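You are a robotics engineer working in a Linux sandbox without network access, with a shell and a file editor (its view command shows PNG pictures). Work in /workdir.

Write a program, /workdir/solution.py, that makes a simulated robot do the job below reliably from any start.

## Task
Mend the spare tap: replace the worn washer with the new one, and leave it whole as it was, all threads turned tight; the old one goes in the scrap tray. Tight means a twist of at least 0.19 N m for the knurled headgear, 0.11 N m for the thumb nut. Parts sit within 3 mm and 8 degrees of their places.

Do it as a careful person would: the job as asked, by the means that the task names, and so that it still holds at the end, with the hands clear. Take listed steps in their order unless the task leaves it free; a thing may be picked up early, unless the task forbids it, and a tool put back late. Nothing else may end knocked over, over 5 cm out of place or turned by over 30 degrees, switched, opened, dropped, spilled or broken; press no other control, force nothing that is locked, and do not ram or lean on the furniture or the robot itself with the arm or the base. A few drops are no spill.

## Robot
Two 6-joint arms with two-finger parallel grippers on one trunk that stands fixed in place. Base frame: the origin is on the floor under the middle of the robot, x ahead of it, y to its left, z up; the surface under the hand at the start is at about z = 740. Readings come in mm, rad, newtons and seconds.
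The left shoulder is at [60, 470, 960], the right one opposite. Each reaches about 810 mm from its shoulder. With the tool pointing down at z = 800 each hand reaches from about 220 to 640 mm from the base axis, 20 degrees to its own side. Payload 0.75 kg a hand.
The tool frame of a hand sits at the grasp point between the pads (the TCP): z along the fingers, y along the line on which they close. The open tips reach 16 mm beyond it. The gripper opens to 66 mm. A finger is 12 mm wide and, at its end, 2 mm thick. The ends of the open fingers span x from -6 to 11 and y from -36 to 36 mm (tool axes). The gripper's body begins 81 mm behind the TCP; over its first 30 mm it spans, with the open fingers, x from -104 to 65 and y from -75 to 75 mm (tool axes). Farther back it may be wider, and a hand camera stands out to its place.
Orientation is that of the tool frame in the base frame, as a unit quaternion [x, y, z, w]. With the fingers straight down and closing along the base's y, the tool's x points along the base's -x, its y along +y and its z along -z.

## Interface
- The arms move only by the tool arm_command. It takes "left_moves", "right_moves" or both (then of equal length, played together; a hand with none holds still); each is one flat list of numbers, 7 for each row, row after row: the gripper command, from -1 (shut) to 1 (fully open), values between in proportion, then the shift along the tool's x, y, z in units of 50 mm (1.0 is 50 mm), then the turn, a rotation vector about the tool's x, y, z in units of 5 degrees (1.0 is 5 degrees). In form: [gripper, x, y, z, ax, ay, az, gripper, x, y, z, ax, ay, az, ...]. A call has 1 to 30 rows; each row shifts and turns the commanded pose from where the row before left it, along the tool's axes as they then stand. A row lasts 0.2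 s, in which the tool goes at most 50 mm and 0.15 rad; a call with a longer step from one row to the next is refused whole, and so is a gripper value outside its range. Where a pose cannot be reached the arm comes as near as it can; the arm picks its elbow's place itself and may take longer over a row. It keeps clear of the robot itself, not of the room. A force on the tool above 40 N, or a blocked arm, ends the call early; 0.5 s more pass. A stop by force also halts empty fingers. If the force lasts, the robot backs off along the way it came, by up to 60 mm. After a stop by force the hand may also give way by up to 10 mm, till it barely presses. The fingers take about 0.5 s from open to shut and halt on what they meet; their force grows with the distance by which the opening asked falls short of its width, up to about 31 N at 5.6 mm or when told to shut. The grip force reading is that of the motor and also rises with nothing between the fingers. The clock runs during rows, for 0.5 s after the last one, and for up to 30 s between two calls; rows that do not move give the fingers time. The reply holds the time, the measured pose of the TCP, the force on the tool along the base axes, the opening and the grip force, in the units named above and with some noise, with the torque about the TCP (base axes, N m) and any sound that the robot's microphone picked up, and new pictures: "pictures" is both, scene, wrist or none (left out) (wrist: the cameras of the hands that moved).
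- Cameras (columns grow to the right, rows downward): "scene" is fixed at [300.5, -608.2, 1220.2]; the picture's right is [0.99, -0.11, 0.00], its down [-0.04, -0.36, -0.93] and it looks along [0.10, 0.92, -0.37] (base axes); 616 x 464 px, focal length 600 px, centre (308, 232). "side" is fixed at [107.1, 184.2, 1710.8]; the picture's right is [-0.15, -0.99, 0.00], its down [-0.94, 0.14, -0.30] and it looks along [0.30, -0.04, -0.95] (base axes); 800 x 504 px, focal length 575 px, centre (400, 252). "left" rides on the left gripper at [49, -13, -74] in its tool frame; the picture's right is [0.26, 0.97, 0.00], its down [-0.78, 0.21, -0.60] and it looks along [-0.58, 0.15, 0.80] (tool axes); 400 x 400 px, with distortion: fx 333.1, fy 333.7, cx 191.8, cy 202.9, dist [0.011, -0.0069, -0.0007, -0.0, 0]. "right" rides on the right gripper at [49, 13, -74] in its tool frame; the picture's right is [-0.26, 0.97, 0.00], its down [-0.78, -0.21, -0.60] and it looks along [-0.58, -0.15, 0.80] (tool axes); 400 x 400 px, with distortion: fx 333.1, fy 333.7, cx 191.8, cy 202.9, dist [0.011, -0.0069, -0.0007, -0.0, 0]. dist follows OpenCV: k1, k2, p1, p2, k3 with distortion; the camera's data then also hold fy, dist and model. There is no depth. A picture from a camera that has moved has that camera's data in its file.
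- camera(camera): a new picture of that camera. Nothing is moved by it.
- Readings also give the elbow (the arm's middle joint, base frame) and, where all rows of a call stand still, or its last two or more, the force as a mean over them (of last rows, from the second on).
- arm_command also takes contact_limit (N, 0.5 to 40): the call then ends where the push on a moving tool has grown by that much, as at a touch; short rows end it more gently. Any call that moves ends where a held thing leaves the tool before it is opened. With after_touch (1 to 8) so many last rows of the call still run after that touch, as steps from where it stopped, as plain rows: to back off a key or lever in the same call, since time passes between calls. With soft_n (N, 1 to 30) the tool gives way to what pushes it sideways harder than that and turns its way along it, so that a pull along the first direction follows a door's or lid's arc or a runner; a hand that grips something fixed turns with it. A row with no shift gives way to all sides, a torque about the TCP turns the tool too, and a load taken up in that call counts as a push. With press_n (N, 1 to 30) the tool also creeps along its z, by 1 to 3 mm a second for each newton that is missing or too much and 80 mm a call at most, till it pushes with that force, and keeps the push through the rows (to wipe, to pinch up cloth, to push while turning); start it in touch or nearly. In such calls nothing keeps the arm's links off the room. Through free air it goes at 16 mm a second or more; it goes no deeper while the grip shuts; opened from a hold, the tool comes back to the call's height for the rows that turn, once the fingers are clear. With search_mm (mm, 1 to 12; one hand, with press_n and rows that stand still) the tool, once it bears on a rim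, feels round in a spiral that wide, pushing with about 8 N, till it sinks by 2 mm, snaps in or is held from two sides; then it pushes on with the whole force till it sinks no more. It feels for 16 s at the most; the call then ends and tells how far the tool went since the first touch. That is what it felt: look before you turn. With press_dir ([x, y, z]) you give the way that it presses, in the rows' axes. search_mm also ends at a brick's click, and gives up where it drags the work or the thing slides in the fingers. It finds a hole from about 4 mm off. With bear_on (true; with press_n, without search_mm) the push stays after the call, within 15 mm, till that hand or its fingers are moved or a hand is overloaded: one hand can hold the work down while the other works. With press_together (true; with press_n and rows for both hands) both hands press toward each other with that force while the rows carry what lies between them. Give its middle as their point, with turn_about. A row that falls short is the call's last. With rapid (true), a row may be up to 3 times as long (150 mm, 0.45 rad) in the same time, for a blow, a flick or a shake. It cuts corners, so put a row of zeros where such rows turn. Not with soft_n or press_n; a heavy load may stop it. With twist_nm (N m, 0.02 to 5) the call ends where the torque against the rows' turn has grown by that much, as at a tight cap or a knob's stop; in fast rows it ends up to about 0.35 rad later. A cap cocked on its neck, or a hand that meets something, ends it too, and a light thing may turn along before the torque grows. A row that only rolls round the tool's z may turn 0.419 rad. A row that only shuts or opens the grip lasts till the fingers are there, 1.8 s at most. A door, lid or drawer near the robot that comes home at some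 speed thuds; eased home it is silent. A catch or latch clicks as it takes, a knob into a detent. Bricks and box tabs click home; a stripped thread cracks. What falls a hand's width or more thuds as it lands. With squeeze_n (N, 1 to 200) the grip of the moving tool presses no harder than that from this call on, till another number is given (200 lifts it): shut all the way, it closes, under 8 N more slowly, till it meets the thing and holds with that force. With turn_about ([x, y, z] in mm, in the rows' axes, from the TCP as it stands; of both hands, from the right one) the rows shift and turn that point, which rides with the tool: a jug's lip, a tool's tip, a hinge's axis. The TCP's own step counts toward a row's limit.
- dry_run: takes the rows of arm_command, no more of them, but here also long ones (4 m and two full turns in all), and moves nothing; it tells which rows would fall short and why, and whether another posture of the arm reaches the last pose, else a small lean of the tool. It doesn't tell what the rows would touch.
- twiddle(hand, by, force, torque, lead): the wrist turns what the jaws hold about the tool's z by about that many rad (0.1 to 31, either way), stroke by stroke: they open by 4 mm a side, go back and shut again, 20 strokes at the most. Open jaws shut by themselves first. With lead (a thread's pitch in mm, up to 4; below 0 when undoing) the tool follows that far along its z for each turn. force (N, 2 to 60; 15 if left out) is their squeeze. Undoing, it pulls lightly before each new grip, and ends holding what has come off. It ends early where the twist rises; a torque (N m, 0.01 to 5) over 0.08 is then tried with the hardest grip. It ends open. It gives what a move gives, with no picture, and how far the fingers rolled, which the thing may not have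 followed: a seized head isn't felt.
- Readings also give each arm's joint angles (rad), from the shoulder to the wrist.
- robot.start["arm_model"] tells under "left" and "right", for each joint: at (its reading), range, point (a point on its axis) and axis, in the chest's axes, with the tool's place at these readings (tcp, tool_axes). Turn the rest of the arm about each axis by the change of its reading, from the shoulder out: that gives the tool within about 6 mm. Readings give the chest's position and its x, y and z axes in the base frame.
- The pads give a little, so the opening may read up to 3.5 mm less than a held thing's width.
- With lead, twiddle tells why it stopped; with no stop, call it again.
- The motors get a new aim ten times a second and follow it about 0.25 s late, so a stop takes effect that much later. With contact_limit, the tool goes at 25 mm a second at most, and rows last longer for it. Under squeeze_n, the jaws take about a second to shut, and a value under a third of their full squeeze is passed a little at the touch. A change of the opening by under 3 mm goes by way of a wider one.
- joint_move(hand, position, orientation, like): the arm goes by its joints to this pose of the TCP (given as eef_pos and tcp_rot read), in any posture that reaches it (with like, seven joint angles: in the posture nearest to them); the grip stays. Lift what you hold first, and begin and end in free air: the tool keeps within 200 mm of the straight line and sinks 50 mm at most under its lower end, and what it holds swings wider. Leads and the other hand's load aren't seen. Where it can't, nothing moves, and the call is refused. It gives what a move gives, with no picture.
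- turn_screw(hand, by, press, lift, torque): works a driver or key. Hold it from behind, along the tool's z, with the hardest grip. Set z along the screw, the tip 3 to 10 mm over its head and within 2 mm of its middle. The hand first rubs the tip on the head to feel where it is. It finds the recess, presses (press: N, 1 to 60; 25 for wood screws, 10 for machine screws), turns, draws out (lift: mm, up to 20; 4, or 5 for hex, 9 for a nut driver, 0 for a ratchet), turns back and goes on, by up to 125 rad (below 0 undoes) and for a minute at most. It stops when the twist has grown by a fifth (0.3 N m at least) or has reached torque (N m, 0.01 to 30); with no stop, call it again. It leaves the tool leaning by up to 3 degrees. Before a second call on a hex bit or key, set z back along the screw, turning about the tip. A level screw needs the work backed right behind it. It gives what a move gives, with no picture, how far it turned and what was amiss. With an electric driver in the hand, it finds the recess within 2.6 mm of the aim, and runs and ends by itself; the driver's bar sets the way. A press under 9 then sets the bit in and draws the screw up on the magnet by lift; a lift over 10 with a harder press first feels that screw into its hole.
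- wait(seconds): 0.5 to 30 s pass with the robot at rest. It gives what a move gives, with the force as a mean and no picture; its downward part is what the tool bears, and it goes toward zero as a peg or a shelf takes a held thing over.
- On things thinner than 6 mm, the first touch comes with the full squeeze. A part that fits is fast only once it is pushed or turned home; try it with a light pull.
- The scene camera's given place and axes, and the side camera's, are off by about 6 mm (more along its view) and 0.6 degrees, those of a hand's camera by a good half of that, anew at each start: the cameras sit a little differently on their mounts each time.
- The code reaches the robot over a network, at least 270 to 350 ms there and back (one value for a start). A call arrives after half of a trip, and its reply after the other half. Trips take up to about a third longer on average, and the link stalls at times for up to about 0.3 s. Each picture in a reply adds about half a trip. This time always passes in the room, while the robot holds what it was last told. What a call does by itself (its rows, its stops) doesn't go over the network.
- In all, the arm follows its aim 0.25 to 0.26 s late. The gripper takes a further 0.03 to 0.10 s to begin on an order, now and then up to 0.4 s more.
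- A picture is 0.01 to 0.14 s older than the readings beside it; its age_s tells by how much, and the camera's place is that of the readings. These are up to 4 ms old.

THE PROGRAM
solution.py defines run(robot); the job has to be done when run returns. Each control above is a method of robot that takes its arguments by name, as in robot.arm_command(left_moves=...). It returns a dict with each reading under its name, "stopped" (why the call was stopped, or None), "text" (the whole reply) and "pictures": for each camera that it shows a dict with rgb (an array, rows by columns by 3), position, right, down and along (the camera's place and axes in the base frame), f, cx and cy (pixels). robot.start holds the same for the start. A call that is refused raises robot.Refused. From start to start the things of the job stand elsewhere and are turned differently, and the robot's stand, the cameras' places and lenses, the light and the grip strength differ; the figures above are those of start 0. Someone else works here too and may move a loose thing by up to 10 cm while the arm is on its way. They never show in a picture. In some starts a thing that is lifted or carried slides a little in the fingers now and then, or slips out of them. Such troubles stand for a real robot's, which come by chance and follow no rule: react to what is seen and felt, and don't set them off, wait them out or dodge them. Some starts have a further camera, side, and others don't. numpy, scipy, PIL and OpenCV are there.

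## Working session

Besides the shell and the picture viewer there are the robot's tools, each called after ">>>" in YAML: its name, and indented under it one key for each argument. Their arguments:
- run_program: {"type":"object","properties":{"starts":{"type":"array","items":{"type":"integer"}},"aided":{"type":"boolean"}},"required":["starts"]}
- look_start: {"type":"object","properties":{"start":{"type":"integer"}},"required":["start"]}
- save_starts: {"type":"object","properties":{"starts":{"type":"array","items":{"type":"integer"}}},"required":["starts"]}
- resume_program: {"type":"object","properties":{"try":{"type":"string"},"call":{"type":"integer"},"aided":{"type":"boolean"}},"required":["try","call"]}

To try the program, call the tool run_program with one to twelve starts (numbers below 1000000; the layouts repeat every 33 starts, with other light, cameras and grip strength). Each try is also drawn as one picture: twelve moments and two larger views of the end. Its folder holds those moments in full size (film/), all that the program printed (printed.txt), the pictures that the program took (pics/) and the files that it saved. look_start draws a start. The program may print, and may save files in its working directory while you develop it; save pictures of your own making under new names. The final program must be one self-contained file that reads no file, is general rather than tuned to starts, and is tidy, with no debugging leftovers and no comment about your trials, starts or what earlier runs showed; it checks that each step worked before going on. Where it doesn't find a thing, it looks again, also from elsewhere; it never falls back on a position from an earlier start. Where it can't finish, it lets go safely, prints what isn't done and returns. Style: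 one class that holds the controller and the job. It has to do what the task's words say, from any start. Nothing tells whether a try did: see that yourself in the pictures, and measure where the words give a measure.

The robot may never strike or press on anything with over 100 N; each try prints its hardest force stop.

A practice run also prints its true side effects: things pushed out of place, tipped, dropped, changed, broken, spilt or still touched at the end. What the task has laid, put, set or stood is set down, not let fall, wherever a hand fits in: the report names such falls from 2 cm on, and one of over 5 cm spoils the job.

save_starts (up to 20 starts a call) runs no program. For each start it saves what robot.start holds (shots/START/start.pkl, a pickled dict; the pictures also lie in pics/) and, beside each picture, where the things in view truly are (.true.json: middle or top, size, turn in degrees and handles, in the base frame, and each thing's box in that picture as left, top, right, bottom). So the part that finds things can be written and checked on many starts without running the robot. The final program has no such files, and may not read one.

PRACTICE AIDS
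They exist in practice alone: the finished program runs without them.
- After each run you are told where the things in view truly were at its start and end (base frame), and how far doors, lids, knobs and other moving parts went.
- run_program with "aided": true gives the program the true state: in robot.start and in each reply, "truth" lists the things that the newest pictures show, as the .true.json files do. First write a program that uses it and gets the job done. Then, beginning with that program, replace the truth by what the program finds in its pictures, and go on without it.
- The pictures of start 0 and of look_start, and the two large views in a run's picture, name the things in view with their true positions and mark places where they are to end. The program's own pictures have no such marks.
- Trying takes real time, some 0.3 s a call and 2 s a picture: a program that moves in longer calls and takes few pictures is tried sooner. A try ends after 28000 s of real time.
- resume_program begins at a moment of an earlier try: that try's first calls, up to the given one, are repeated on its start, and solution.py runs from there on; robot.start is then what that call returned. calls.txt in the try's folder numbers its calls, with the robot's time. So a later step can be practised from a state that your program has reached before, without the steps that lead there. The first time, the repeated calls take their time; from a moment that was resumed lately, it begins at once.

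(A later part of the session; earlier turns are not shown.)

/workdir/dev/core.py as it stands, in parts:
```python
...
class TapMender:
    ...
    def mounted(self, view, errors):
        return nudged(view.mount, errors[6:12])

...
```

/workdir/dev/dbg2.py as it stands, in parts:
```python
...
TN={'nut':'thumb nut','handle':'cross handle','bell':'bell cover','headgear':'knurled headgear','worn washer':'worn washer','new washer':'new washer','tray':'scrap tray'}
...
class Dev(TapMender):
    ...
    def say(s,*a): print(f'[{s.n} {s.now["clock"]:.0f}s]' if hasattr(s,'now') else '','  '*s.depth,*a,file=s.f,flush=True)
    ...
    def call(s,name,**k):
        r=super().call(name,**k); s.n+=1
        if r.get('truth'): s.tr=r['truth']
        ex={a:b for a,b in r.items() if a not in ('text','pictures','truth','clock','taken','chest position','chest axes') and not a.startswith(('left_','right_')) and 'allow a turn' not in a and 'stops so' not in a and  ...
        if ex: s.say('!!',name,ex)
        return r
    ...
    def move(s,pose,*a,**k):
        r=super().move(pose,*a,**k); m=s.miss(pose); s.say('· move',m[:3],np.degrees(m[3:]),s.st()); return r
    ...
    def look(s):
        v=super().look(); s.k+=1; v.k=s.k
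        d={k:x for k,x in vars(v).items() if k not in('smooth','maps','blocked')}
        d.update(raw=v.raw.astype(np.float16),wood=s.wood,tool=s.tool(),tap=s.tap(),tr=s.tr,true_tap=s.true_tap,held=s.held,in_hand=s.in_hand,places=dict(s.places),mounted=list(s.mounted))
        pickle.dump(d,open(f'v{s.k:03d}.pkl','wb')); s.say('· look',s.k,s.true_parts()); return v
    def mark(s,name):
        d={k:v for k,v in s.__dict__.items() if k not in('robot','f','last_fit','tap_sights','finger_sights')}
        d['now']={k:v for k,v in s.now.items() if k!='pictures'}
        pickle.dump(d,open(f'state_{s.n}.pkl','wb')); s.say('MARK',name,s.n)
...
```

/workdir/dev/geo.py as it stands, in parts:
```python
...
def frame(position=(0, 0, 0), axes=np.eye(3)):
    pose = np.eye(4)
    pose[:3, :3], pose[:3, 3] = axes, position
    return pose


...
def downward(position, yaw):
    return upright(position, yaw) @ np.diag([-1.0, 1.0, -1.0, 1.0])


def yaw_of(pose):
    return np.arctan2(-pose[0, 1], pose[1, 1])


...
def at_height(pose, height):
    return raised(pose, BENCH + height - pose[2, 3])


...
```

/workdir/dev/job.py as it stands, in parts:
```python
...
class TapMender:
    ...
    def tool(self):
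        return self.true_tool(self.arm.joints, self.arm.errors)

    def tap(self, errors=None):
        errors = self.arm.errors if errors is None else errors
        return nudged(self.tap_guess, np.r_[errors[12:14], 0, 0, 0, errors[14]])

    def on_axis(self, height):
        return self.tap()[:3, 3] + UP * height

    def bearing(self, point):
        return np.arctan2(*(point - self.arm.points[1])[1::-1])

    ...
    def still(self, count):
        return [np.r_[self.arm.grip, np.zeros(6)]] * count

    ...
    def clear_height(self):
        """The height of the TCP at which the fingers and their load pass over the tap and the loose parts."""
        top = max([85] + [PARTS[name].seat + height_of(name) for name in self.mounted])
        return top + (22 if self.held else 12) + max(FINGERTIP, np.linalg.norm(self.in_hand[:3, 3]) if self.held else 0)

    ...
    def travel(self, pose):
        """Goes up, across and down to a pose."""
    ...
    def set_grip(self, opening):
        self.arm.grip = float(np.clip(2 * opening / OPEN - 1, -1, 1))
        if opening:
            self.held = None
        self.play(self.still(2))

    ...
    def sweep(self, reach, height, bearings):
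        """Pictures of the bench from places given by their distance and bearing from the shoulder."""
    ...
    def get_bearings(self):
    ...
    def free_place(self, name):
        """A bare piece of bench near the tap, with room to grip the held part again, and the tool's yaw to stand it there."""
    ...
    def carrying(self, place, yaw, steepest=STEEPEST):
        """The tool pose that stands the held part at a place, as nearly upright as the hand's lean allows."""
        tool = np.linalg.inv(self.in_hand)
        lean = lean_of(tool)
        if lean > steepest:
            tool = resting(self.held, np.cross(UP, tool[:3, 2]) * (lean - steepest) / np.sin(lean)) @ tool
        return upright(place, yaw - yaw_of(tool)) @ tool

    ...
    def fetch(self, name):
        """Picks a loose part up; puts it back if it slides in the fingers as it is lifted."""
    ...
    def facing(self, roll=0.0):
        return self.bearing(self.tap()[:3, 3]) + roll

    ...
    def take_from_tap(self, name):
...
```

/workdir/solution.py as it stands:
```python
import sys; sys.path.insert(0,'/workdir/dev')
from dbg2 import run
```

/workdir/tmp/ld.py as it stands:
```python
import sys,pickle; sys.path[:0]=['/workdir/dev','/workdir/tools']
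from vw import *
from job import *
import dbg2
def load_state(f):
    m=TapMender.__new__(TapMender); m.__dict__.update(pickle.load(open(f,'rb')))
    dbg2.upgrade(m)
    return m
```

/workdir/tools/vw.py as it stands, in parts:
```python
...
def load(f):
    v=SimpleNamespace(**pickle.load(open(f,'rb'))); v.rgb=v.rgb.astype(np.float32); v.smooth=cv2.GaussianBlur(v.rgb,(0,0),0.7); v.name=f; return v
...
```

View /workdir/tmp/a.png

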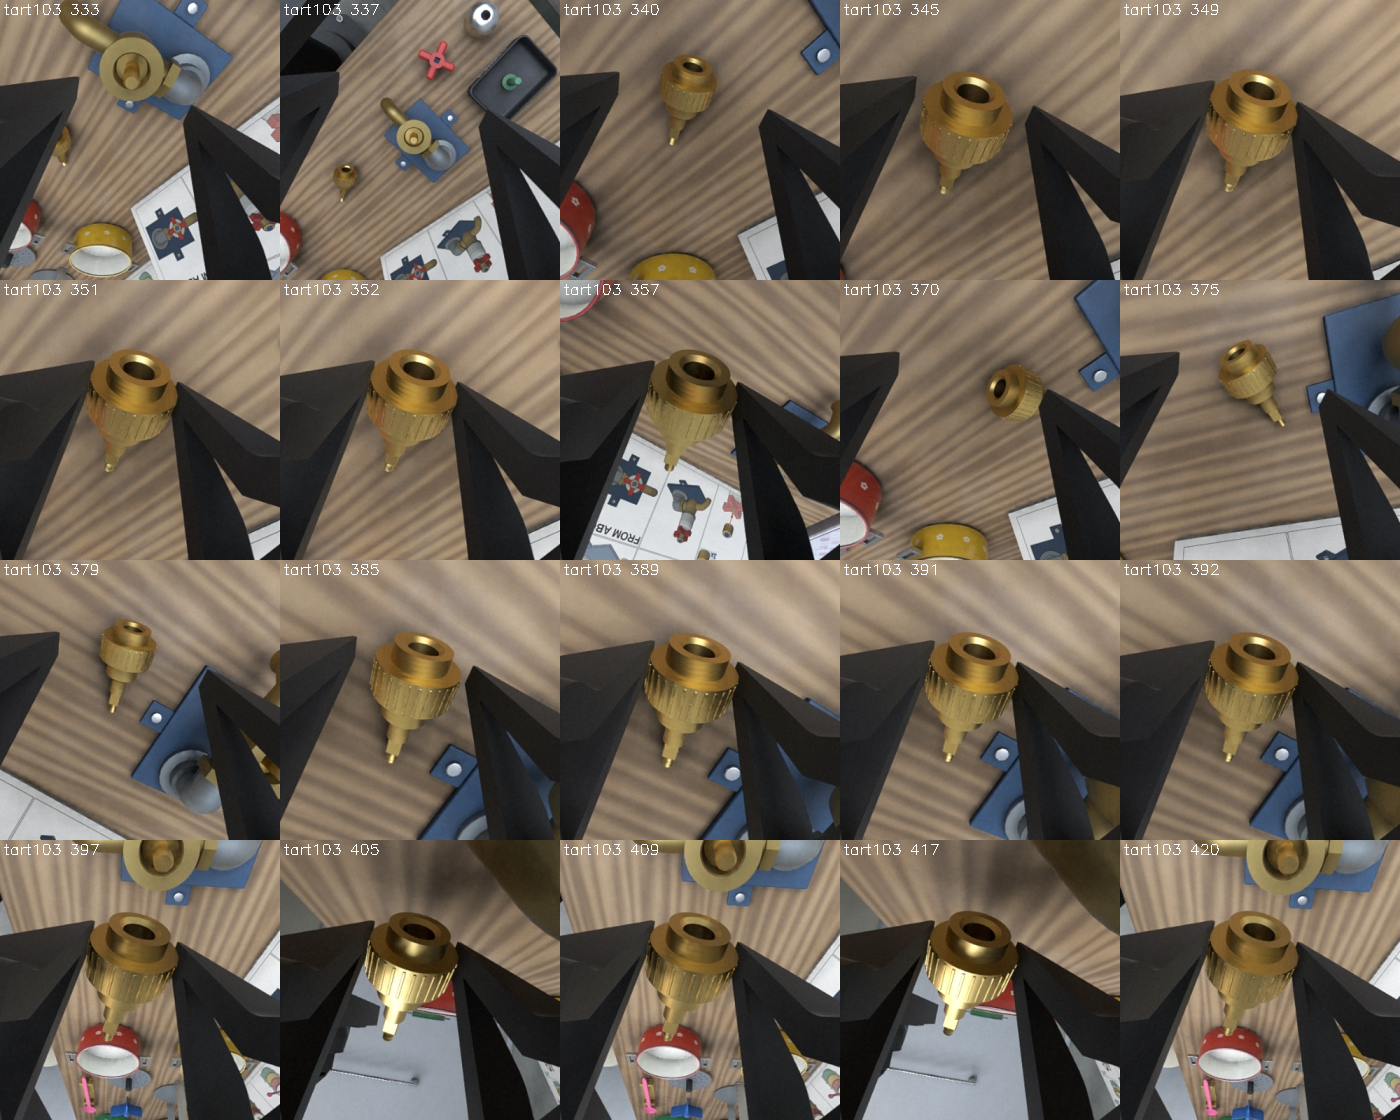

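>>> run_program:
  starts: [103,110]
  aided: true

```text
start 103: the program ran to its end; ended at 1193 s after 549 calls; force stops 0; side effects: none; picture: runs/055_start103/film.png
truly, at the start (base frame, mm): new washer middle [339.0, 35.0, 759.0], turned 17.0 degrees; bell cover middle [386.0, 150.0, 838.0], turned -90.0 degrees; cross handle middle [386.0, 150.0, 870.0], turned -90.0 degrees; thumb nut middle [386.0, 150.0, 885.0], turned -90.0 degrees; scrap top [441.0, 315.0, 744.0], turned -88.0 degrees; red tin middle [341.0, -185.0, 763.0], turned 0.0 degrees; scrap tray middle [441.0, 315.0, 753.0], turned -88.0 degrees; yellow tin middle [521.0, -185.0, 763.0], turned 0.0 degrees; tap leaflet middle [645.0, 119.0, 873.0], turned -99.0 degrees; rice rack middle [381.0, -325.0, 755.0], turned -90.0 degrees
truly, at the end (base frame, mm): new washer middle [387.0, 149.0, 817.0], turned 31.0 degrees; bell cover middle [387.0, 150.0, 838.0], turned -52.0 degrees; cross handle middle [386.0, 150.0, 870.0], turned -170.0 degrees; thumb nut middle [386.0, 150.0, 885.0], turned 64.0 degrees; worn washer middle [442.0, 316.0, 763.0], turned -68.0 degrees; scrap top [441.0, 315.0, 744.0], turned -88.0 degrees; scrap tray middle [441.0, 315.0, 753.0], turned -88.0 degrees; long spoon middle [284.0, -401.0, 757.0], turned -90.0 degrees; spoon rest middle [284.0, -398.0, 748.0], turned -90.0 degrees; divider middle [391.0, -491.0, 755.0], turned -30.0 degrees; rice rack middle [381.0, -325.0, 755.0], turned -90.0 degrees; tiffin frame middle [496.0, -400.0, 820.0], turned -90.0 degrees; red tin middle [341.0, -185.0, 763.0], turned 0.0 degrees; tap leaflet middle [645.0, 119.0, 873.0], turned -99.0 degrees
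Setback: the bell slipped in the fingers.
The tap is mended.
calls 549 looks 68 clock 1193.3

start 110: the program ran to its end; ended at 1216 s after 552 calls; force stops 0; side effects: none; picture: runs/055_start110/film.png
truly, at the start (base frame, mm): new washer middle [401.0, 10.0, 759.0], turned -33.0 degrees; bell cover middle [336.0, 100.0, 838.0], turned -90.0 degrees; cross handle middle [336.0, 100.0, 870.0], turned -90.0 degrees; thumb nut middle [336.0, 100.0, 885.0], turned -90.0 degrees; scrap top [391.0, 265.0, 744.0], turned -88.0 degrees; red tin middle [291.0, -235.0, 763.0], turned 0.0 degrees; scrap tray middle [391.0, 265.0, 753.0], turned -88.0 degrees; yellow tin middle [471.0, -235.0, 763.0], turned 0.0 degrees; tap leaflet middle [629.0, 86.0, 873.0], turned -97.0 degrees
truly, at the end (base frame, mm): new washer middle [337.0, 99.0, 817.0], turned -34.0 degrees; bell cover middle [337.0, 99.0, 838.0], turned -86.0 degrees; cross handle middle [336.0, 100.0, 870.0], turned -10.0 degrees; thumb nut middle [336.0, 100.0, 885.0], turned 154.0 degrees; worn washer middle [388.0, 268.0, 763.0], turned -78.0 degrees; scrap top [392.0, 264.0, 744.0], turned -88.0 degrees; scrap tray middle [392.0, 264.0, 753.0], turned -88.0 degrees; long spoon middle [234.0, -451.0, 757.0], turned -90.0 degrees; spoon rest middle [234.0, -448.0, 748.0], turned -90.0 degrees; rice rack middle [331.0, -375.0, 755.0], turned -90.0 degrees; divider middle [341.0, -541.0, 755.0], turned -30.0 degrees; red tin middle [291.0, -235.0, 763.0], turned 0.0 degrees; tiffin frame middle [446.0, -450.0, 820.0], turned -90.0 degrees; tap leaflet middle [629.0, 86.0, 873.0], turned -97.0 degrees; yellow tin middle [471.0, -235.0, 763.0], turned 0.0 degrees
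Setback: the worn washer slipped in the fingers.
The tap is mended.
calls 552 looks 63 clock 1215.9
```

```bash
cd /workdir; for d in runs/0[3-5]*; do if [ -f $d/printed.txt ] && grep -q "slipped" $d/printed.txt && ! grep -qs INJECT $d/log.txt; then echo "$(basename $d): $(grep -E "Setback|mended|Stopped" $d/printed.txt | sed -E 's/Setback: (the )?//; s/ in the fingers//' | uniq -c | sed -E 's/^ +//; s/^1 //' | cut -c1-44 | head -6 | tr '\n' ' ')"; fi; done; ls runs | wc -l; ls -d runs/0[3-5]* | wc -l; df -h /workdir | tail -1
```

```text
031_start13: The tap is mended. 
031_start14: Stopped because the handle slipped from the  
031_start7: Stopped because the nut is not seen on the t 
032_start14:     raise Setback(f"the {name} slipped from  geo.handle slipped from the fingers 
035_start14:     raise Setback("the arm was stopped on it geo.arm was stopped on its way 
037_start13: 6 something is in the way of the handle. Stopped because a step keeps failing. Not do handle slipped from the fingers. 
039_start27: headgear slipped from the fingers. arm was stopped on its way. The tap is mended. 
039_start28: 4 tray is not where it was seen. worn washer slipped from the fingers. fingers missed the headgear. 5 headgear is not where it was seen. Stopped because a step keeps failing. Not do 
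039_start4: new washer slipped from the fingers. The tap is mended. 
040_start31: 3 bell sits badly. bell slipped. bell sits badly. The tap is mended. 
040_start38: worn washer slipped. 7 worn washer is nowhere to be seen. Stopped because a step keeps failing. Not do 
040_start39: nut slipped. The tap is mended. 
044_start31: 2 headgear slipped. The tap is mended. 
054_start102: 2 nut slipped. The tap is mended. 
054_start103: headgear slipped. 2 headgear needs a better grip. 7 something is in the way of the headgear. Stopped because a step keeps failing. Not do 10 something is in the way of the headgear. 
054_start109: headgear slipped. The tap is mended. 
054_start110: nut slipped. 9 nut is nowhere to be seen. Stopped because a step keeps failing. Not do 
055_start103: bell slipped. The tap is mended. 
055_start110: worn washer slipped. The tap is mended. 
175
134
/dev/vda        252G   21G   61G  25% /
```

```bash
cd /workdir; grep MARK runs/055_start103/log.txt runs/055_start110/log.txt | cut -c1-100; grep -n "" runs/054_start103/calls.txt | sed -n 270,292p; sed -n 84,96p runs/054_start110/calls.txt; cat dev/exp_grip.py | head -30
```

```text
runs/055_start103/log.txt:[33 82s]    MARK take_off ('nut',) 33
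runs/055_start103/log.txt:[97 237s]    MARK take_off ('handle',) 97
runs/055_start103/log.txt:[119 287s]    MARK take_off ('bell',) 119
runs/055_start103/log.txt:[149 352s]    MARK take_off ('headgear',) 149
runs/055_start103/log.txt:[199 468s]    MARK take_off ('worn washer',) 199
runs/055_start103/log.txt:[227 525s]    MARK put_on ('new washer',) 227
runs/055_start103/log.txt:[268 598s]    MARK put_on ('headgear',) 268
runs/055_start103/log.txt:[343 766s]    MARK put_on ('bell',) 343
runs/055_start103/log.txt:[363 804s]    MARK put_on ('bell',) 363
runs/055_start103/log.txt:[409 899s]    MARK put_on ('handle',) 409
runs/055_start103/log.txt:[458 993s]    MARK put_on ('nut',) 458
runs/055_start103/log.txt:[546 1184s]    MARK withdraw () 546
runs/055_start110/log.txt:[33 82s]    MARK take_off ('nut',) 33
runs/055_start110/log.txt:[95 238s]    MARK take_off ('handle',) 95
runs/055_start110/log.txt:[120 297s]    MARK take_off ('bell',) 120
runs/055_start110/log.txt:[145 356s]    MARK take_off ('headgear',) 145
runs/055_start110/log.txt:[191 465s]    MARK take_off ('worn washer',) 191
runs/055_start110/log.txt:[211 502s]    MARK take_off ('worn washer',) 211
runs/055_start110/log.txt:[236 551s]    MARK put_on ('new washer',) 236
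runs/055_start110/log.txt:[278 629s]    MARK put_on ('headgear',) 278
runs/055_start110/log.txt:[352 796s]    MARK put_on ('bell',) 352
runs/055_start110/log.txt:[422 932s]    MARK put_on ('handle',) 422
runs/055_start110/log.txt:[470 1025s]    MARK put_on ('nut',) 470
runs/055_start110/log.txt:[549 1206s]    MARK withdraw () 549
270:270 598.3 s arm_command
271:271 598.7 s camera
272:272 600.4 s arm_command
273:273 602.3 s arm_command
274:274 604.1 s arm_command
275:275 606.8 s arm_command
276:276 607.1 s camera
277:277 609.2 s arm_command
278:278 611.2 s arm_command
279:279 611.6 s camera
280:280 613.9 s arm_command
281:281 614.3 s camera
282:282 617.5 s arm_command
283:283 619.0 s arm_command
284:284 620.8 s arm_command
285:285 622.9 s arm_command
286:286 628.1 s arm_command
287:287 628.6 s camera
288:288 630.2 s arm_command
289:289 634.8 s arm_command
290:290 635.1 s camera
291:291 639.8 s arm_command
292:292 641.9 s arm_command
84 204.5 s camera
85 206.3 s arm_command
86 210.6 s arm_command
87 211.0 s camera
88 213.7 s arm_command
89 214.1 s camera
90 217.4 s arm_command
91 217.8 s camera
92 220.5 s arm_command
93 220.8 s camera
94 224.6 s arm_command
95 225.0 s camera
96 230.1 s arm_command
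from dbg2 import *
def go(robot,state,kind,n):
    e=Dev(robot,state)
    def rep():
        e.look(); t=[t for t in e.tr if t['name']=='cross handle'][0]
        print('%.1f t%d'%(e.tool()[2,3]-t['foot_top_z'][0],t['tilt']),end=' ')
    P=PARTS['handle']
    try:
        P.hold=9; e.take_from_tap('handle'); e.set_aside(); P.hold=16.5
        if kind=='arm': P.ahead,P.width,P.opening=24,10.5,30
        for i in range(n):
            try:
                e.fetch('handle'); print('\n',i,'in hand %.1f:'%e.in_hand[2,3],end=' '); rep()
                here=e.tool()
                e.travel(at_height(here,174)); rep()
                e.travel(downward(e.on_axis(174)+[-60,60,0],-0.6)); rep()
                e.stand(e.free_place('handle'))
            except Setback as t:
                print(t,end=' '); e.back_off()
    except Exception: print(traceback.format_exc()[-300:])
    print('calls',e.n,'looks',e.k,'clock',e.now['clock'])
```

```bash
cd /workdir; cat > dev/exp_drop.py <<'E'
from dbg2 import *
class X(Dev):
    frac=None
    def play(s,rows,**o):
        if s.frac is not None and s.held:
            rows=[r.copy() for r in rows]; i=1+int((len(rows)-4)*s.frac)
            for r in rows[i:i+3]: r[0]=min(1,(PARTS[s.held].width+14)/33-1)
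            rows+=s.still(4); s.say('INJECT',s.frac); s.frac=None
        return super().play(rows,**o)
    def around(s):
        s.set_grip(OPEN)
        for roll in (-0.75,0.75,2.3,-2.3):
            s.travel(downward(s.on_axis(175),s.facing(roll))@frame([65,0,0])); s.look()
def run(robot):
    n=int(os.getcwd().split('start')[-1]); rng=np.random.default_rng(n)
    e=X(robot)
    try:
        e.get_bearings()
        for name in ['nut','handle','bell','headgear','worn washer','new washer']:
            e.topic=name
            try:
                if name=='new washer': e.fetch(name)
                else: e.take_from_tap(name)
                place=e.places['tray'][:3,3] if name=='worn washer' else e.free_place(name)[0]
                h=e.clear_height(); yaw=yaw_of(e.tool())
                top=at_height(e.carrying(e.on_axis(0),yaw),h); out=at_height(e.carrying(place,yaw),h)
                back=rng.random()<0.5
                e.travel(top)
                if back: e.travel(out)
                e.frac=f=rng.random()
                e.move(top if back else out)
            except Setback as t: pass
            e.held=None; e.frac=None
            if name in e.mounted: e.mounted.remove(name)
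            e.places.pop(name,None)
            e.say('DROPPED',name,e.k+1); e.around(); e.mark('dropped '+name)
            e.tr=e.call('camera',camera='scene').get('truth') or e.tr
            seen={t['name']:t for k in range(e.k-3,e.k+1) for t in pickle.load(open(f'v{k:03d}.pkl','rb'))['tr']}; seen.update({t['name']:t for t in e.tr})
            t=seen.get(TN[name])
            if t:
                c=np.array(t['centre']); print(name[:4],int(back),'%.1f'%f,(c[:2]-e.true_tap[:2]).round().astype(int),'z%d t%d;'%(t['foot_top_z'][0]-740,t['tilt']),end=' '); e.cluttered.append(c)
            else: print(name,'gone;',end=' ')
        e.say('SWEEP',e.k+1)
        for reach,height in SWEEPS[:2]: list(e.sweep(reach,height,e.bearing(e.tap()[:3,3])+np.array([0,0.28,-0.28,-0.56,0.56])))
    except Exception: e.say(traceback.format_exc()); print(traceback.format_exc()[-600:])
E
printf "import sys; sys.path.insert(0,'/workdir/dev')\nfrom exp_drop import run\n" > solution.py; python -c "import solution"
```

```text
(no output)
```

>>> run_program:
  starts: [1,4,6,9,12,17,20,23,29,30]
  aided: true

```text
start 1: the program ran to its end; ended at 599 s after 248 calls; force stops 0; side effects: none; picture: runs/056_start1/film.png
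truly, at the start (base frame, mm): new washer middle [454.0, 12.0, 759.0], turned 89.0 degrees; bell cover middle [336.0, 100.0, 838.0], turned -90.0 degrees; cross handle middle [336.0, 100.0, 870.0], turned -90.0 degrees; thumb nut middle [336.0, 100.0, 885.0], turned -90.0 degrees; scrap top [391.0, 265.0, 744.0], turned -88.0 degrees; scrap tray middle [391.0, 265.0, 753.0], turned -88.0 degrees; red tin middle [291.0, -235.0, 763.0], turned 0.0 degrees; yellow tin middle [471.0, -235.0, 763.0], turned 0.0 degrees; tap leaflet middle [633.0, 81.0, 873.0], turned -101.0 degrees
truly, at the end (base frame, mm): new washer middle [386.0, -24.0, 750.0], turned -130.0 degrees; bell cover middle [325.0, 304.0, 765.0], turned 77.0 degrees; cross handle middle [290.0, 178.0, 746.0], turned 66.0 degrees; knurled headgear middle [336.0, 100.0, 854.0], turned 15.0 degrees; thumb nut middle [323.0, 204.0, 748.0], turned 144.0 degrees; scrap top [397.0, 266.0, 744.0], turned -86.0 degrees; scrap tray middle [397.0, 266.0, 753.0], turned -86.0 degrees; long spoon middle [234.0, -451.0, 757.0], turned -90.0 degrees; spoon rest middle [234.0, -448.0, 748.0], turned -90.0 degrees; rice rack middle [331.0, -375.0, 755.0], turned -90.0 degrees; divider middle [341.0, -541.0, 755.0], turned -30.0 degrees; red tin middle [291.0, -235.0, 763.0], turned 0.0 degrees; tiffin frame middle [446.0, -450.0, 820.0], turned -90.0 degrees; tap leaflet middle [633.0, 81.0, 873.0], turned -101.0 degrees; yellow tin middle [471.0, -235.0, 763.0], turned 0.0 degrees
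nut 0 1.0 [0 0] z143 t0; hand 1 0.9 [-45  80] z0 t180; bell 1 0.4 [-11 204] z-14 t112; head 0 0.4 [0 0] z76 t0; worn washer gone; new  0 0.0 [  50 -124] z-12 t103;

start 4: the program ran to its end; ended at 517 s after 218 calls; force stops 1, the hardest at 46 N; side effects: none; picture: runs/056_start4/film.png
truly, at the start (base frame, mm): new washer middle [339.0, 35.0, 759.0], turned 17.0 degrees; bell cover middle [386.0, 150.0, 838.0], turned -90.0 degrees; cross handle middle [386.0, 150.0, 870.0], turned -90.0 degrees; thumb nut middle [386.0, 150.0, 885.0], turned -90.0 degrees; scrap top [441.0, 315.0, 744.0], turned -88.0 degrees; red tin middle [341.0, -185.0, 763.0], turned 0.0 degrees; scrap tray middle [441.0, 315.0, 753.0], turned -88.0 degrees; yellow tin middle [521.0, -185.0, 763.0], turned 0.0 degrees; tap leaflet middle [645.0, 119.0, 873.0], turned -99.0 degrees; rice rack middle [381.0, -325.0, 755.0], turned -90.0 degrees
truly, at the end (base frame, mm): new washer middle [187.0, 44.0, 55.0], turned -132.0 degrees; bell cover middle [387.0, 151.0, 838.0], turned -110.0 degrees; cross handle middle [386.0, 150.0, 870.0], turned -96.0 degrees; knurled headgear middle [386.0, 150.0, 848.0], turned -90.0 degrees; thumb nut middle [360.0, 347.0, 752.0], turned -179.0 degrees; scrap top [441.0, 315.0, 744.0], turned -88.0 degrees; scrap tray middle [441.0, 315.0, 753.0], turned -88.0 degrees; long spoon middle [284.0, -401.0, 757.0], turned -90.0 degrees; spoon rest middle [284.0, -398.0, 748.0], turned -90.0 degrees; divider middle [391.0, -491.0, 755.0], turned -30.0 degrees; rice rack middle [381.0, -325.0, 755.0], turned -90.0 degrees; tiffin frame middle [496.0, -400.0, 820.0], turned -90.0 degrees; red tin middle [341.0, -185.0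, 763.0], turned 0.0 degrees; tap leaflet middle [645.0, 119.0, 873.0], turned -99.0 degrees
nut 0 0.5 [-26 197] z-5 t90; hand 0 0.1 [0 0] z124 t0; bell 0 0.1 [0 0] z78 t0; head 0 0.1 [0 0] z70 t0; worn washer gone; new  0 0.4 [-199 -106] z-706 t103;

start 6: the program ran to its end; ended at 682 s after 276 calls; force stops 0; side effects: tp worn was dropped, not set down; picture: runs/056_start6/film.png
truly, at the start (base frame, mm): new washer middle [324.0, 78.0, 759.0], turned 50.0 degrees; bell cover middle [436.0, 100.0, 838.0], turned -90.0 degrees; cross handle middle [436.0, 100.0, 870.0], turned -90.0 degrees; thumb nut middle [436.0, 100.0, 885.0], turned -90.0 degrees; scrap top [491.0, 265.0, 744.0], turned -88.0 degrees; red tin middle [391.0, -235.0, 763.0], turned 0.0 degrees; scrap tray middle [491.0, 265.0, 753.0], turned -88.0 degrees; yellow tin middle [571.0, -235.0, 763.0], turned 0.0 degrees; rice rack middle [431.0, -375.0, 755.0], turned -90.0 degrees
truly, at the end (base frame, mm): new washer middle [411.0, 120.0, 778.0], turned 44.0 degrees; bell cover middle [370.0, 301.0, 764.0], turned 41.0 degrees; cross handle middle [377.0, 186.0, 746.0], turned -91.0 degrees; knurled headgear middle [302.0, -6.0, 753.0], turned -172.0 degrees; thumb nut middle [410.0, 141.0, 754.0], turned 151.0 degrees; worn washer middle [103.0, 193.0, 55.0], turned 128.0 degrees; scrap top [499.0, 267.0, 744.0], turned -86.0 degrees; scrap tray middle [499.0, 267.0, 753.0], turned -86.0 degrees; long spoon middle [334.0, -451.0, 757.0], turned -90.0 degrees; spoon rest middle [334.0, -448.0, 748.0], turned -90.0 degrees; rice rack middle [431.0, -375.0, 755.0], turned -90.0 degrees; divider middle [441.0, -541.0, 755.0], turned -30.0 degrees; red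 tin middle [391.0, -235.0, 763.0], turned 0.0 degrees; steaming rack middle [322.0, 784.0, 791.0], turned -90.0 degrees; steamer pot middle [322.0, 784.0, 827.0], turned -123.0 degrees; lunch box middle [334.0, 826.0, 862.0], turned -137.0 degrees
nut 0 0.3 [-27  41] z6 t0; hand 1 0.4 [-59  85] z0 t0; bell 0 0.6 [-66 201] z-7 t90; head 0 0.3 [-134 -106] z-18 t111; worn 0 0.1 [-333   93] z-706 t103; new  1 0.9 [-25  20] z13 t24;

start 9: the program ran to its end; ended at 615 s after 259 calls; force stops 0; side effects: none; picture: runs/056_start9/film.png
truly, at the start (base frame, mm): new washer middle [268.0, 58.0, 759.0], turned 90.0 degrees; bell cover middle [386.0, 150.0, 838.0], turned -90.0 degrees; cross handle middle [386.0, 150.0, 870.0], turned -90.0 degrees; thumb nut middle [386.0, 150.0, 885.0], turned -90.0 degrees; scrap top [441.0, 315.0, 744.0], turned -88.0 degrees; red tin middle [341.0, -185.0, 763.0], turned 0.0 degrees; scrap tray middle [441.0, 315.0, 753.0], turned -88.0 degrees; yellow tin middle [521.0, -185.0, 763.0], turned 0.0 degrees; rice rack middle [381.0, -325.0, 755.0], turned -90.0 degrees
truly, at the end (base frame, mm): new washer middle [345.0, 324.0, 750.0], turned 52.0 degrees; bell cover middle [369.0, 262.0, 765.0], turned -172.0 degrees; cross handle middle [351.0, 223.0, 746.0], turned -138.0 degrees; knurled headgear middle [326.0, 103.0, 778.0], turned 27.0 degrees; thumb nut middle [236.0, 168.0, 748.0], turned 4.0 degrees; worn washer middle [493.0, 234.0, 750.0], turned 54.0 degrees; scrap top [441.0, 315.0, 744.0], turned -88.0 degrees; scrap tray middle [441.0, 315.0, 753.0], turned -88.0 degrees; long spoon middle [284.0, -401.0, 757.0], turned -90.0 degrees; spoon rest middle [284.0, -398.0, 748.0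], turned -90.0 degrees; divider middle [391.0, -491.0, 755.0], turned -30.0 degrees; rice rack middle [381.0, -325.0, 755.0], turned -90.0 degrees; tiffin frame middle [496.0, -400.0, 820.0], turned -90.0 degrees; red tin middle [341.0, -185.0, 763.0], turned 0.0 degrees; tap leaflet middle [681.0, 148.0, 873.0], turned -89.0 degrees
nut 0 0.3 [-150   18] z0 t0; hand 0 0.8 [-36  76] z0 t0; bell 0 0.9 [-25 117] z-7 t131; head 0 0.9 [-60 -47] z0 t0; worn 1 0.4 [107  84] z-12 t103; new  1 0.1 [-41 174] z-9 t103;

start 12: the program ran to its end; ended at 232 s after 91 calls; force stops 0; side effects: none; picture: runs/056_start12/film.png
truly, at the start (base frame, mm): new washer middle [372.0, 136.0, 759.0], turned 165.0 degrees; bell cover middle [436.0, 100.0, 838.0], turned -90.0 degrees; cross handle middle [436.0, 100.0, 870.0], turned -90.0 degrees; knurled headgear middle [436.0, 100.0, 848.0], turned -90.0 degrees; thumb nut middle [436.0, 100.0, 885.0], turned -90.0 degrees; scrap top [491.0, 265.0, 744.0], turned -88.0 degrees; red tin middle [391.0, -235.0, 763.0], turned 0.0 degrees; yellow tin middle [571.0, -235.0, 763.0], turned 0.0 degrees; scrap tray middle [491.0, 265.0, 753.0], turned -88.0 degrees; rice rack middle [431.0, -375.0, 755.0], turned -90.0 degrees; tap leaflet middle [691.0, 118.0, 873.0], turned -97.0 degrees
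truly, at the end (base frame, mm): new washer middle [372.0, 136.0, 759.0], turned 165.0 degrees; bell cover middle [436.0, 100.0, 838.0], turned -90.0 degrees; cross handle middle [436.0, 100.0, 870.0], turned -90.0 degrees; knurled headgear middle [436.0, 100.0, 848.0], turned -90.0 degrees; thumb nut middle [371.0, 320.0, 748.0], turned 150.0 degrees; scrap top [491.0, 265.0, 744.0], turned -88.0 degrees; tap leaflet middle [691.0, 118.0, 873.0], turned -97.0 degrees; scrap tray middle [491.0, 265.0, 753.0], turned -88.0 degrees; long spoon middle [334.0, -451.0, 757.0], turned -90.0 degrees; spoon rest middle [334.0, -448.0, 748.0], turned -90.0 degrees; yellow tin middle [571.0, -235.0, 763.0], turned 0.0 degrees; red tin middle [391.0, -235.0, 763.0], turned 0.0 degrees; rice rack middle [431.0, -375.0, 755.0], turned -90.0 degrees; divider middle [441.0, -541.0, 755.0], turned -30.0 degrees
Traceback (most recent call last):
  File "/workdir/dev/exp_drop.py", line 41, in run
    c=np.array(t['centre']); print(name[:4],int(back),'%.1f'%f,(c[:2]-e.true_tap[:2]).round().astype(int),'z%d t%d;'%(t['foot_top_z'][0]-740,t['tilt']),end=' '); e.cluttered.append(c)
                                                             ^
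UnboundLocalError: cannot access local variable 'f' where it is not associated with a value

start 17: the program ran to its end; ended at 654 s after 272 calls; force stops 0; side effects: none; picture: runs/056_start17/film.png
truly, at the start (base frame, mm): new washer middle [233.0, 64.0, 759.0], turned 62.0 degrees; bell cover middle [336.0, 100.0, 838.0], turned -90.0 degrees; cross handle middle [336.0, 100.0, 870.0], turned -90.0 degrees; thumb nut middle [336.0, 100.0, 885.0], turned -90.0 degrees; scrap top [391.0, 265.0, 744.0], turned -88.0 degrees; red tin middle [291.0, -235.0, 763.0], turned 0.0 degrees; tap leaflet middle [601.0, 130.0, 873.0], turned -83.0 degrees; yellow tin middle [471.0, -235.0, 763.0], turned 0.0 degrees; scrap tray middle [391.0, 265.0, 753.0], turned -88.0 degrees
truly, at the end (base frame, mm): new washer middle [308.0, 110.0, 752.0], turned -121.0 degrees; bell cover middle [199.0, 441.0, 774.0], turned -179.0 degrees; cross handle middle [319.0, 184.0, 746.0], turned 107.0 degrees; knurled headgear middle [320.0, 178.0, 790.0], turned 28.0 degrees; thumb nut middle [343.0, 216.0, 751.0], turned 33.0 degrees; worn washer middle [336.0, 100.0, 817.0], turned -70.0 degrees; scrap top [395.0, 266.0, 744.0], turned -86.0 degrees; scrap tray middle [395.0, 266.0, 753.0], turned -86.0 degrees; long spoon middle [234.0, -451.0, 757.0], turned -90.0 degrees; spoon rest middle [234.0, -448.0, 748.0], turned -90.0 degrees; rice rack middle [331.0, -375.0, 755.0], turned -90.0 degrees; tap leaflet middle [601.0, 130.0, 873.0], turned -83.0 degrees; divider middle [341.0, -541.0, 755.0], turned -30.0 degrees; red tin middle [291.0, -235.0, 763.0], turned 0.0 degrees; tiffin frame middle [446.0, -450.0, 820.0], turned -90.0 degrees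; yellow tin middle [471.0, -235.0, 763.0], turned 0.0 degrees
nut 0 0.2 [  2 113] z-3 t89; hand 0 0.4 [-15  92] z0 t180; bell 1 0.4 [-137  341] z1 t111; head 1 0.6 [-16  78] z12 t0; worn 0 0.0 [0 0] z58 t0; new  1 0.6 [-28  10] z-6 t91;

start 20: the program ran to its end; ended at 609 s after 251 calls; force stops 1, the hardest at 40 N; side effects: none; picture: runs/056_start20/film.png
truly, at the start (base frame, mm): new washer middle [358.0, -4.0, 759.0], turned -90.0 degrees; bell cover middle [336.0, 100.0, 838.0], turned -90.0 degrees; cross handle middle [336.0, 100.0, 870.0], turned -90.0 degrees; knurled headgear middle [336.0, 100.0, 848.0], turned -90.0 degrees; thumb nut middle [336.0, 100.0, 885.0], turned -90.0 degrees; scrap top [391.0, 265.0, 744.0], turned -88.0 degrees; red tin middle [291.0, -235.0, 763.0], turned 0.0 degrees; tap leaflet middle [603.0, 65.0, 873.0], turned -99.0 degrees; yellow tin middle [471.0, -235.0, 763.0], turned 0.0 degrees; scrap tray middle [391.0, 265.0, 753.0], turned -88.0 degrees
truly, at the end (base frame, mm): new washer middle [199.0, -77.0, 750.0], turned 74.0 degrees; bell cover middle [337.0, 231.0, 760.0], turned 163.0 degrees; cross handle middle [313.0, 186.0, 746.0], turned -89.0 degrees; knurled headgear middle [336.0, 100.0, 854.0], turned 10.0 degrees; thumb nut middle [341.0, 162.0, 752.0], turned 30.0 degrees; scrap top [402.0, 265.0, 744.0], turned -81.0 degrees; scrap tray middle [402.0, 265.0, 753.0], turned -81.0 degrees; long spoon middle [234.0, -451.0, 757.0], turned -90.0 degrees; spoon rest middle [234.0, -448.0, 748.0], turned -90.0 degrees; rice rack middle [331.0, -375.0, 755.0], turned -90.0 degrees; divider middle [341.0, -541.0, 755.0], turned -30.0 degrees; red tin middle [291.0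, -235.0, 763.0], turned 0.0 degrees; tiffin frame middle [446.0, -450.0, 820.0], turned -90.0 degrees; tap leaflet middle [603.0, 65.0, 873.0], turned -99.0 degrees; yellow tin middle [471.0, -235.0, 763.0], turned 0.0 degrees
nut 1 0.5 [ 5 62] z-5 t90; hand 1 0.5 [-22  87] z0 t0; bell 1 0.1 [  1 131] z0 t180; head 1 0.1 [0 0] z76 t0; worn washer gone; new  0 0.7 [-137 -177] z-12 t103;

start 23: the program ran to its end; ended at 650 s after 264 calls; force stops 0; side effects: tp worn was dropped, not set down; picture: runs/056_start23/film.png
truly, at the start (base frame, mm): new washer middle [329.0, 55.0, 759.0], turned 132.0 degrees; bell cover middle [336.0, 150.0, 838.0], turned -90.0 degrees; cross handle middle [336.0, 150.0, 870.0], turned -90.0 degrees; thumb nut middle [336.0, 150.0, 885.0], turned -90.0 degrees; scrap top [391.0, 315.0, 744.0], turned -88.0 degrees; tiffin frame middle [446.0, -400.0, 820.0], turned -90.0 degrees; divider middle [341.0, -491.0, 755.0], turned -30.0 degrees; sauce cup middle [511.0, -525.0, 754.0], turned -90.0 degrees; long spoon middle [234.0, -401.0, 757.0], turned -90.0 degrees; rice rack middle [331.0, -325.0, 755.0], turned -90.0 degrees; spoon rest middle [234.0, -398.0, 748.0], turned -90.0 degrees; tiffin leaflet middle [685.0, -400.0, 873.0], turned -90.0 degrees; scrap tray middle [391.0, 315.0, 753.0], turned -88.0 degrees; yellow tin middle [471.0, -185.0, 763.0], turned 0.0 degrees; red tin middle [291.0, -185.0, 763.0], turned 0.0 degrees
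truly, at the end (base frame, mm): new washer middle [373.0, -130.0, 750.0], turned -158.0 degrees; bell cover middle [304.0, 316.0, 760.0], turned 83.0 degrees; cross handle middle [280.0, 8.0, 746.0], turned -91.0 degrees; knurled headgear middle [279.0, 224.0, 778.0], turned 20.0 degrees; thumb nut middle [302.0, 83.0, 748.0], turned 151.0 degrees; worn washer middle [360.0, 237.0, 750.0], turned 115.0 degrees; scrap top [394.0, 317.0, 744.0], turned -86.0 degrees; scrap tray middle [394.0, 317.0, 753.0], turned -86.0 degrees; long spoon middle [234.0, -401.0, 757.0], turned -90.0 degrees; spoon rest middle [234.0, -398.0, 748.0], turned -90.0 degrees; divider middle [341.0, -491.0, 755.0], turned -30.0 degrees; rice rack middle [331.0, -325.0, 755.0], turned -90.0 degrees; tap leaflet middle [599.0, 142.0, 873.0], turned -84.0 degrees; tiffin frame middle [446.0, -400.0, 820.0], turned -90.0 degrees; red tin middle [291.0, -185.0, 763.0], turned 0.0 degrees
nut 0 0.6 [-34 -67] z0 t0; hand 1 0.1 [ -56 -142] z0 t0; bell 0 0.9 [-32 166] z0 t180; head 1 0.2 [-57  74] z0 t0; worn 0 0.5 [24 87] z-10 t103; new  1 0.3 [  37 -280] z-11 t103;

start 29: the program ran to its end; ended at 681 s after 280 calls; force stops 0; side effects: tp worn was dropped, not set down; picture: runs/056_start29/film.png
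truly, at the start (base frame, mm): new washer middle [416.0, -70.0, 759.0], turned 84.0 degrees; bell cover middle [336.0, 100.0, 838.0], turned -90.0 degrees; cross handle middle [336.0, 100.0, 870.0], turned -90.0 degrees; thumb nut middle [336.0, 100.0, 885.0], turned -90.0 degrees; scrap top [391.0, 265.0, 744.0], turned -88.0 degrees; red tin middle [291.0, -235.0, 763.0], turned 0.0 degrees; scrap tray middle [391.0, 265.0, 753.0], turned -88.0 degrees; yellow tin middle [471.0, -235.0, 763.0], turned 0.0 degrees; tap leaflet middle [614.0, 103.0, 873.0], turned -95.0 degrees; rice rack middle [331.0, -375.0, 755.0], turned -90.0 degrees
truly, at the end (base frame, mm): new washer middle [428.0, 239.0, 754.0], turned -18.0 degrees; bell cover middle [300.0, 281.0, 760.0], turned -90.0 degrees; cross handle middle [406.0, 169.0, 749.0], turned 54.0 degrees; knurled headgear middle [310.0, 37.0, 778.0], turned 32.0 degrees; thumb nut middle [301.0, 175.0, 748.0], turned 139.0 degrees; worn washer middle [381.0, 233.0, 763.0], turned -90.0 degrees; scrap top [399.0, 273.0, 744.0], turned -85.0 degrees; scrap tray middle [399.0, 273.0, 753.0], turned -85.0 degrees; long spoon middle [234.0, -451.0, 757.0], turned -90.0 degrees; spoon rest middle [234.0, -448.0, 748.0], turned -90.0 degrees; rice rack middle [331.0, -375.0, 755.0], turned -90.0 degrees; divider middle [341.0, -541.0, 755.0], turned -30.0 degrees; red tin middle [291.0, -235.0, 763.0], turned 0.0 degrees; tiffin frame middle [446.0, -450.0, 820.0], turned -90.0 degrees; tap leaflet middle [614.0, 103.0, 873.0], turned -95.0 degrees; yellow tin middle [471.0, -235.0, 763.0], turned 0.0 degrees
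nut 1 0.5 [-28  75] z0 t0; hand 0 0.3 [70 69] z-2 t173; bell 1 0.0 [-36 181] z0 t0; head 1 0.4 [-26 -63] z0 t0; worn 1 0.2 [ 45 133] z4 t0; new  0 0.6 [ 92 139] z-7 t103;

start 30: the program ran to its end; ended at 698 s after 279 calls; force stops 0; side effects: tp head on the floor; tp worn was dropped, not set down; picture: runs/056_start30/film.png
truly, at the start (base frame, mm): new washer middle [404.0, -30.0, 759.0], turned 134.0 degrees; bell cover middle [436.0, 100.0, 838.0], turned -90.0 degrees; cross handle middle [436.0, 100.0, 870.0], turned -90.0 degrees; thumb nut middle [436.0, 100.0, 885.0], turned -90.0 degrees; scrap top [491.0, 265.0, 744.0], turned -88.0 degrees; red tin middle [391.0, -235.0, 763.0], turned 0.0 degrees; scrap tray middle [491.0, 265.0, 753.0], turned -88.0 degrees; yellow tin middle [571.0, -235.0, 763.0], turned 0.0 degrees; rice rack middle [431.0, -375.0, 755.0], turned -90.0 degrees
truly, at the end (base frame, mm): new washer middle [336.0, 66.0, 750.0], turned 120.0 degrees; bell cover middle [392.0, 245.0, 760.0], turned -90.0 degrees; cross handle middle [392.0, 162.0, 746.0], turned -80.0 degrees; thumb nut middle [389.0, 119.0, 748.0], turned 151.0 degrees; worn washer middle [497.0, 160.0, 752.0], turned -169.0 degrees; scrap top [491.0, 265.0, 744.0], turned -88.0 degrees; scrap tray middle [491.0, 265.0, 753.0], turned -88.0 degrees; long spoon middle [334.0, -451.0, 757.0], turned -90.0 degrees; spoon rest middle [334.0, -448.0, 748.0], turned -90.0 degrees; rice rack middle [431.0, -375.0, 755.0], turned -90.0 degrees; red tin middle [391.0, -235.0, 763.0], turned 0.0 degrees; divider middle [441.0, -541.0, 755.0], turned -30.0 degrees; steamer pot middle [322.0, 784.0, 827.0], turned -123.0 degrees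; lunch box middle [334.0, 826.0, 862.0], turned -137.0 degrees
nut 1 0.4 [-47  19] z0 t0; hand 1 0.6 [-44  62] z0 t0; bell 0 0.9 [-44 145] z0 t0; head 1 0.1 [-684  205] z-763 t108; worn 1 0.6 [61 60] z-6 t91; new  1 0.6 [-100  -34] z-9 t103;
```

```bash
cd /workdir; cat tmp/b1.py | head -30; cat tools/vw.py; python - <<'E'
import pickle
v=pickle.load(open('/workdir/runs/056_start1/v045.pkl','rb'))
print([t for t in v['tr'] if t['name']=='bell cover'])
E
grep -E "DROPPED|SWEEP" runs/056_start1/log.txt
```

```text
import sys,time; sys.path.insert(0,'/workdir/tmp')
from ld import *
def V(run,k):
    v=SimpleNamespace(**pickle.load(open(f'runs/{run}/v{k:03d}.pkl','rb'))); v.raw=v.raw.astype(np.float32); v.rgb=v.raw
    v.smooth=balanced(v.raw,v.wood); v.maps=colour_maps(v); v.blocked=finger_depths(v,v.camera,v.width); return v
if __name__=='__main__':
  ims=[]
  for k in (78,79):
    v=V('047_start40',k); print(v.wood)
    ims+=[v.smooth,np.dstack([v.maps['red'],v.maps['pale'],v.maps['blue']])*255]
    print([(round(s.score,2),s.pose[:2,3].round()) for s in locate(v,SHAPES['bell'],rests('bell')[0])])
    g=upright(v.tap[:3,3]+[-30.4,133.9,0]); print(slide(v,SHAPES['bell'],g)[0],fit_shape(v,SHAPES['bell'],g,level_doubt(5,0),v.pose,(6,3,2)).score)
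  tile(ims,4)
import sys,pickle,glob; sys.path[:0]=['/workdir/dev','/workdir/tools']
import numpy as np, cv2
from types import SimpleNamespace
np.set_printoptions(precision=2,suppress=True,linewidth=200)
def load(f):
    v=SimpleNamespace(**pickle.load(open(f,'rb'))); v.rgb=v.rgb.astype(np.float32); v.smooth=cv2.GaussianBlur(v.rgb,(0,0),0.7); v.name=f; return v
def tr(v,name):
    for t in getattr(v,'tr',None) or []:
        if t['name']==name: return t
def tile(ims,cols,f='/workdir/tmp/a.png'):
    h=max(i.shape[0] for i in ims); w=max(i.shape[1] for i in ims); M=np.zeros((h*((len(ims)+cols-1)//cols),w*cols,3),np.uint8)
    for k,i in enumerate(ims): M[k//cols*h:k//cols*h+i.shape[0],k%cols*w:k%cols*w+i.shape[1]]=np.clip(i,0,255)
    cv2.imwrite(f,M[...,::-1])
def prep(f):
    import see
    v=load(glob.glob(f)[0] if '*' in f else f); v.maps=see.colour_maps(v.smooth)
    v.cam=np.linalg.inv(v.tool)@v.pose; v.blocked=see.finger_depths(v,v.cam,v.width); return v
def overlay(v,shape,pose,fit=None,k=1,im=None):
    import see
    im=cv2.resize(v.rgb,None,fx=k,fy=k,interpolation=cv2.INTER_CUBIC).clip(0,255).astype(np.uint8) if im is None else im
    if shape is not None:
      cam=np.linalg.inv(pose)@v.pose
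      for h in see.draw(v,cam,shape)[1].values():
        cv2.polylines(im,[np.rint(((see.project(v,h,cam)+.5)*k-.5)*16).astype(np.int32)],True,(0,255,255),1,cv2.LINE_AA,4)
    if fit is not None:
        for p in fit.edges[:,3:5]: cv2.circle(im,tuple(np.rint((p+.5)*k-.5).astype(int)),1,(255,0,255),-1)
    return im
import functools
def _raw(run,k):
    v=SimpleNamespace(**pickle.load(open(f'/workdir/runs/{run}/v{k:03d}.pkl','rb'))); v.raw=(v.raw if hasattr(v,'raw') else v.smooth).astype(np.float32); return v
@functools.lru_cache(None)
def _wood(run):
    import see
    try: return see.wood_colour([_raw(run,k) for k in range(2,7)])
    except FileNotFoundError: return None
def view(run,k,see=None):
    if see is None: import see
    v=_raw(run,k); v.rgb=v.raw
    if hasattr(see,'balanced'):
        w=_wood(run); v.smooth=see.balanced(v.raw,v.wood if w is None else w); v.maps=see.colour_maps(v)
    else: v.smooth=v.raw; v.maps=see.colour_maps(v.raw)
    v.blocked=see.finger_depths(v,v.camera,v.width); v.name=f'{run}/{k}'; return v
[{'name': 'bell cover', 'centre': [325.0, 304.0, 765.0], 'size': [48.0, 48.0, 40.0], 'yaw': 77.0, 'tilt': 112, 'foot_top_z': [726.0, 804.0]}]
[79 194s]  DROPPED nut 18
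[105 261s]  DROPPED handle 23
[131 327s]  DROPPED bell 28
[174 431s]  DROPPED headgear 33
[187 465s]  DROPPED worn washer 38
[217 531s]  DROPPED new washer 46
[228 559s]  SWEEP 50
```

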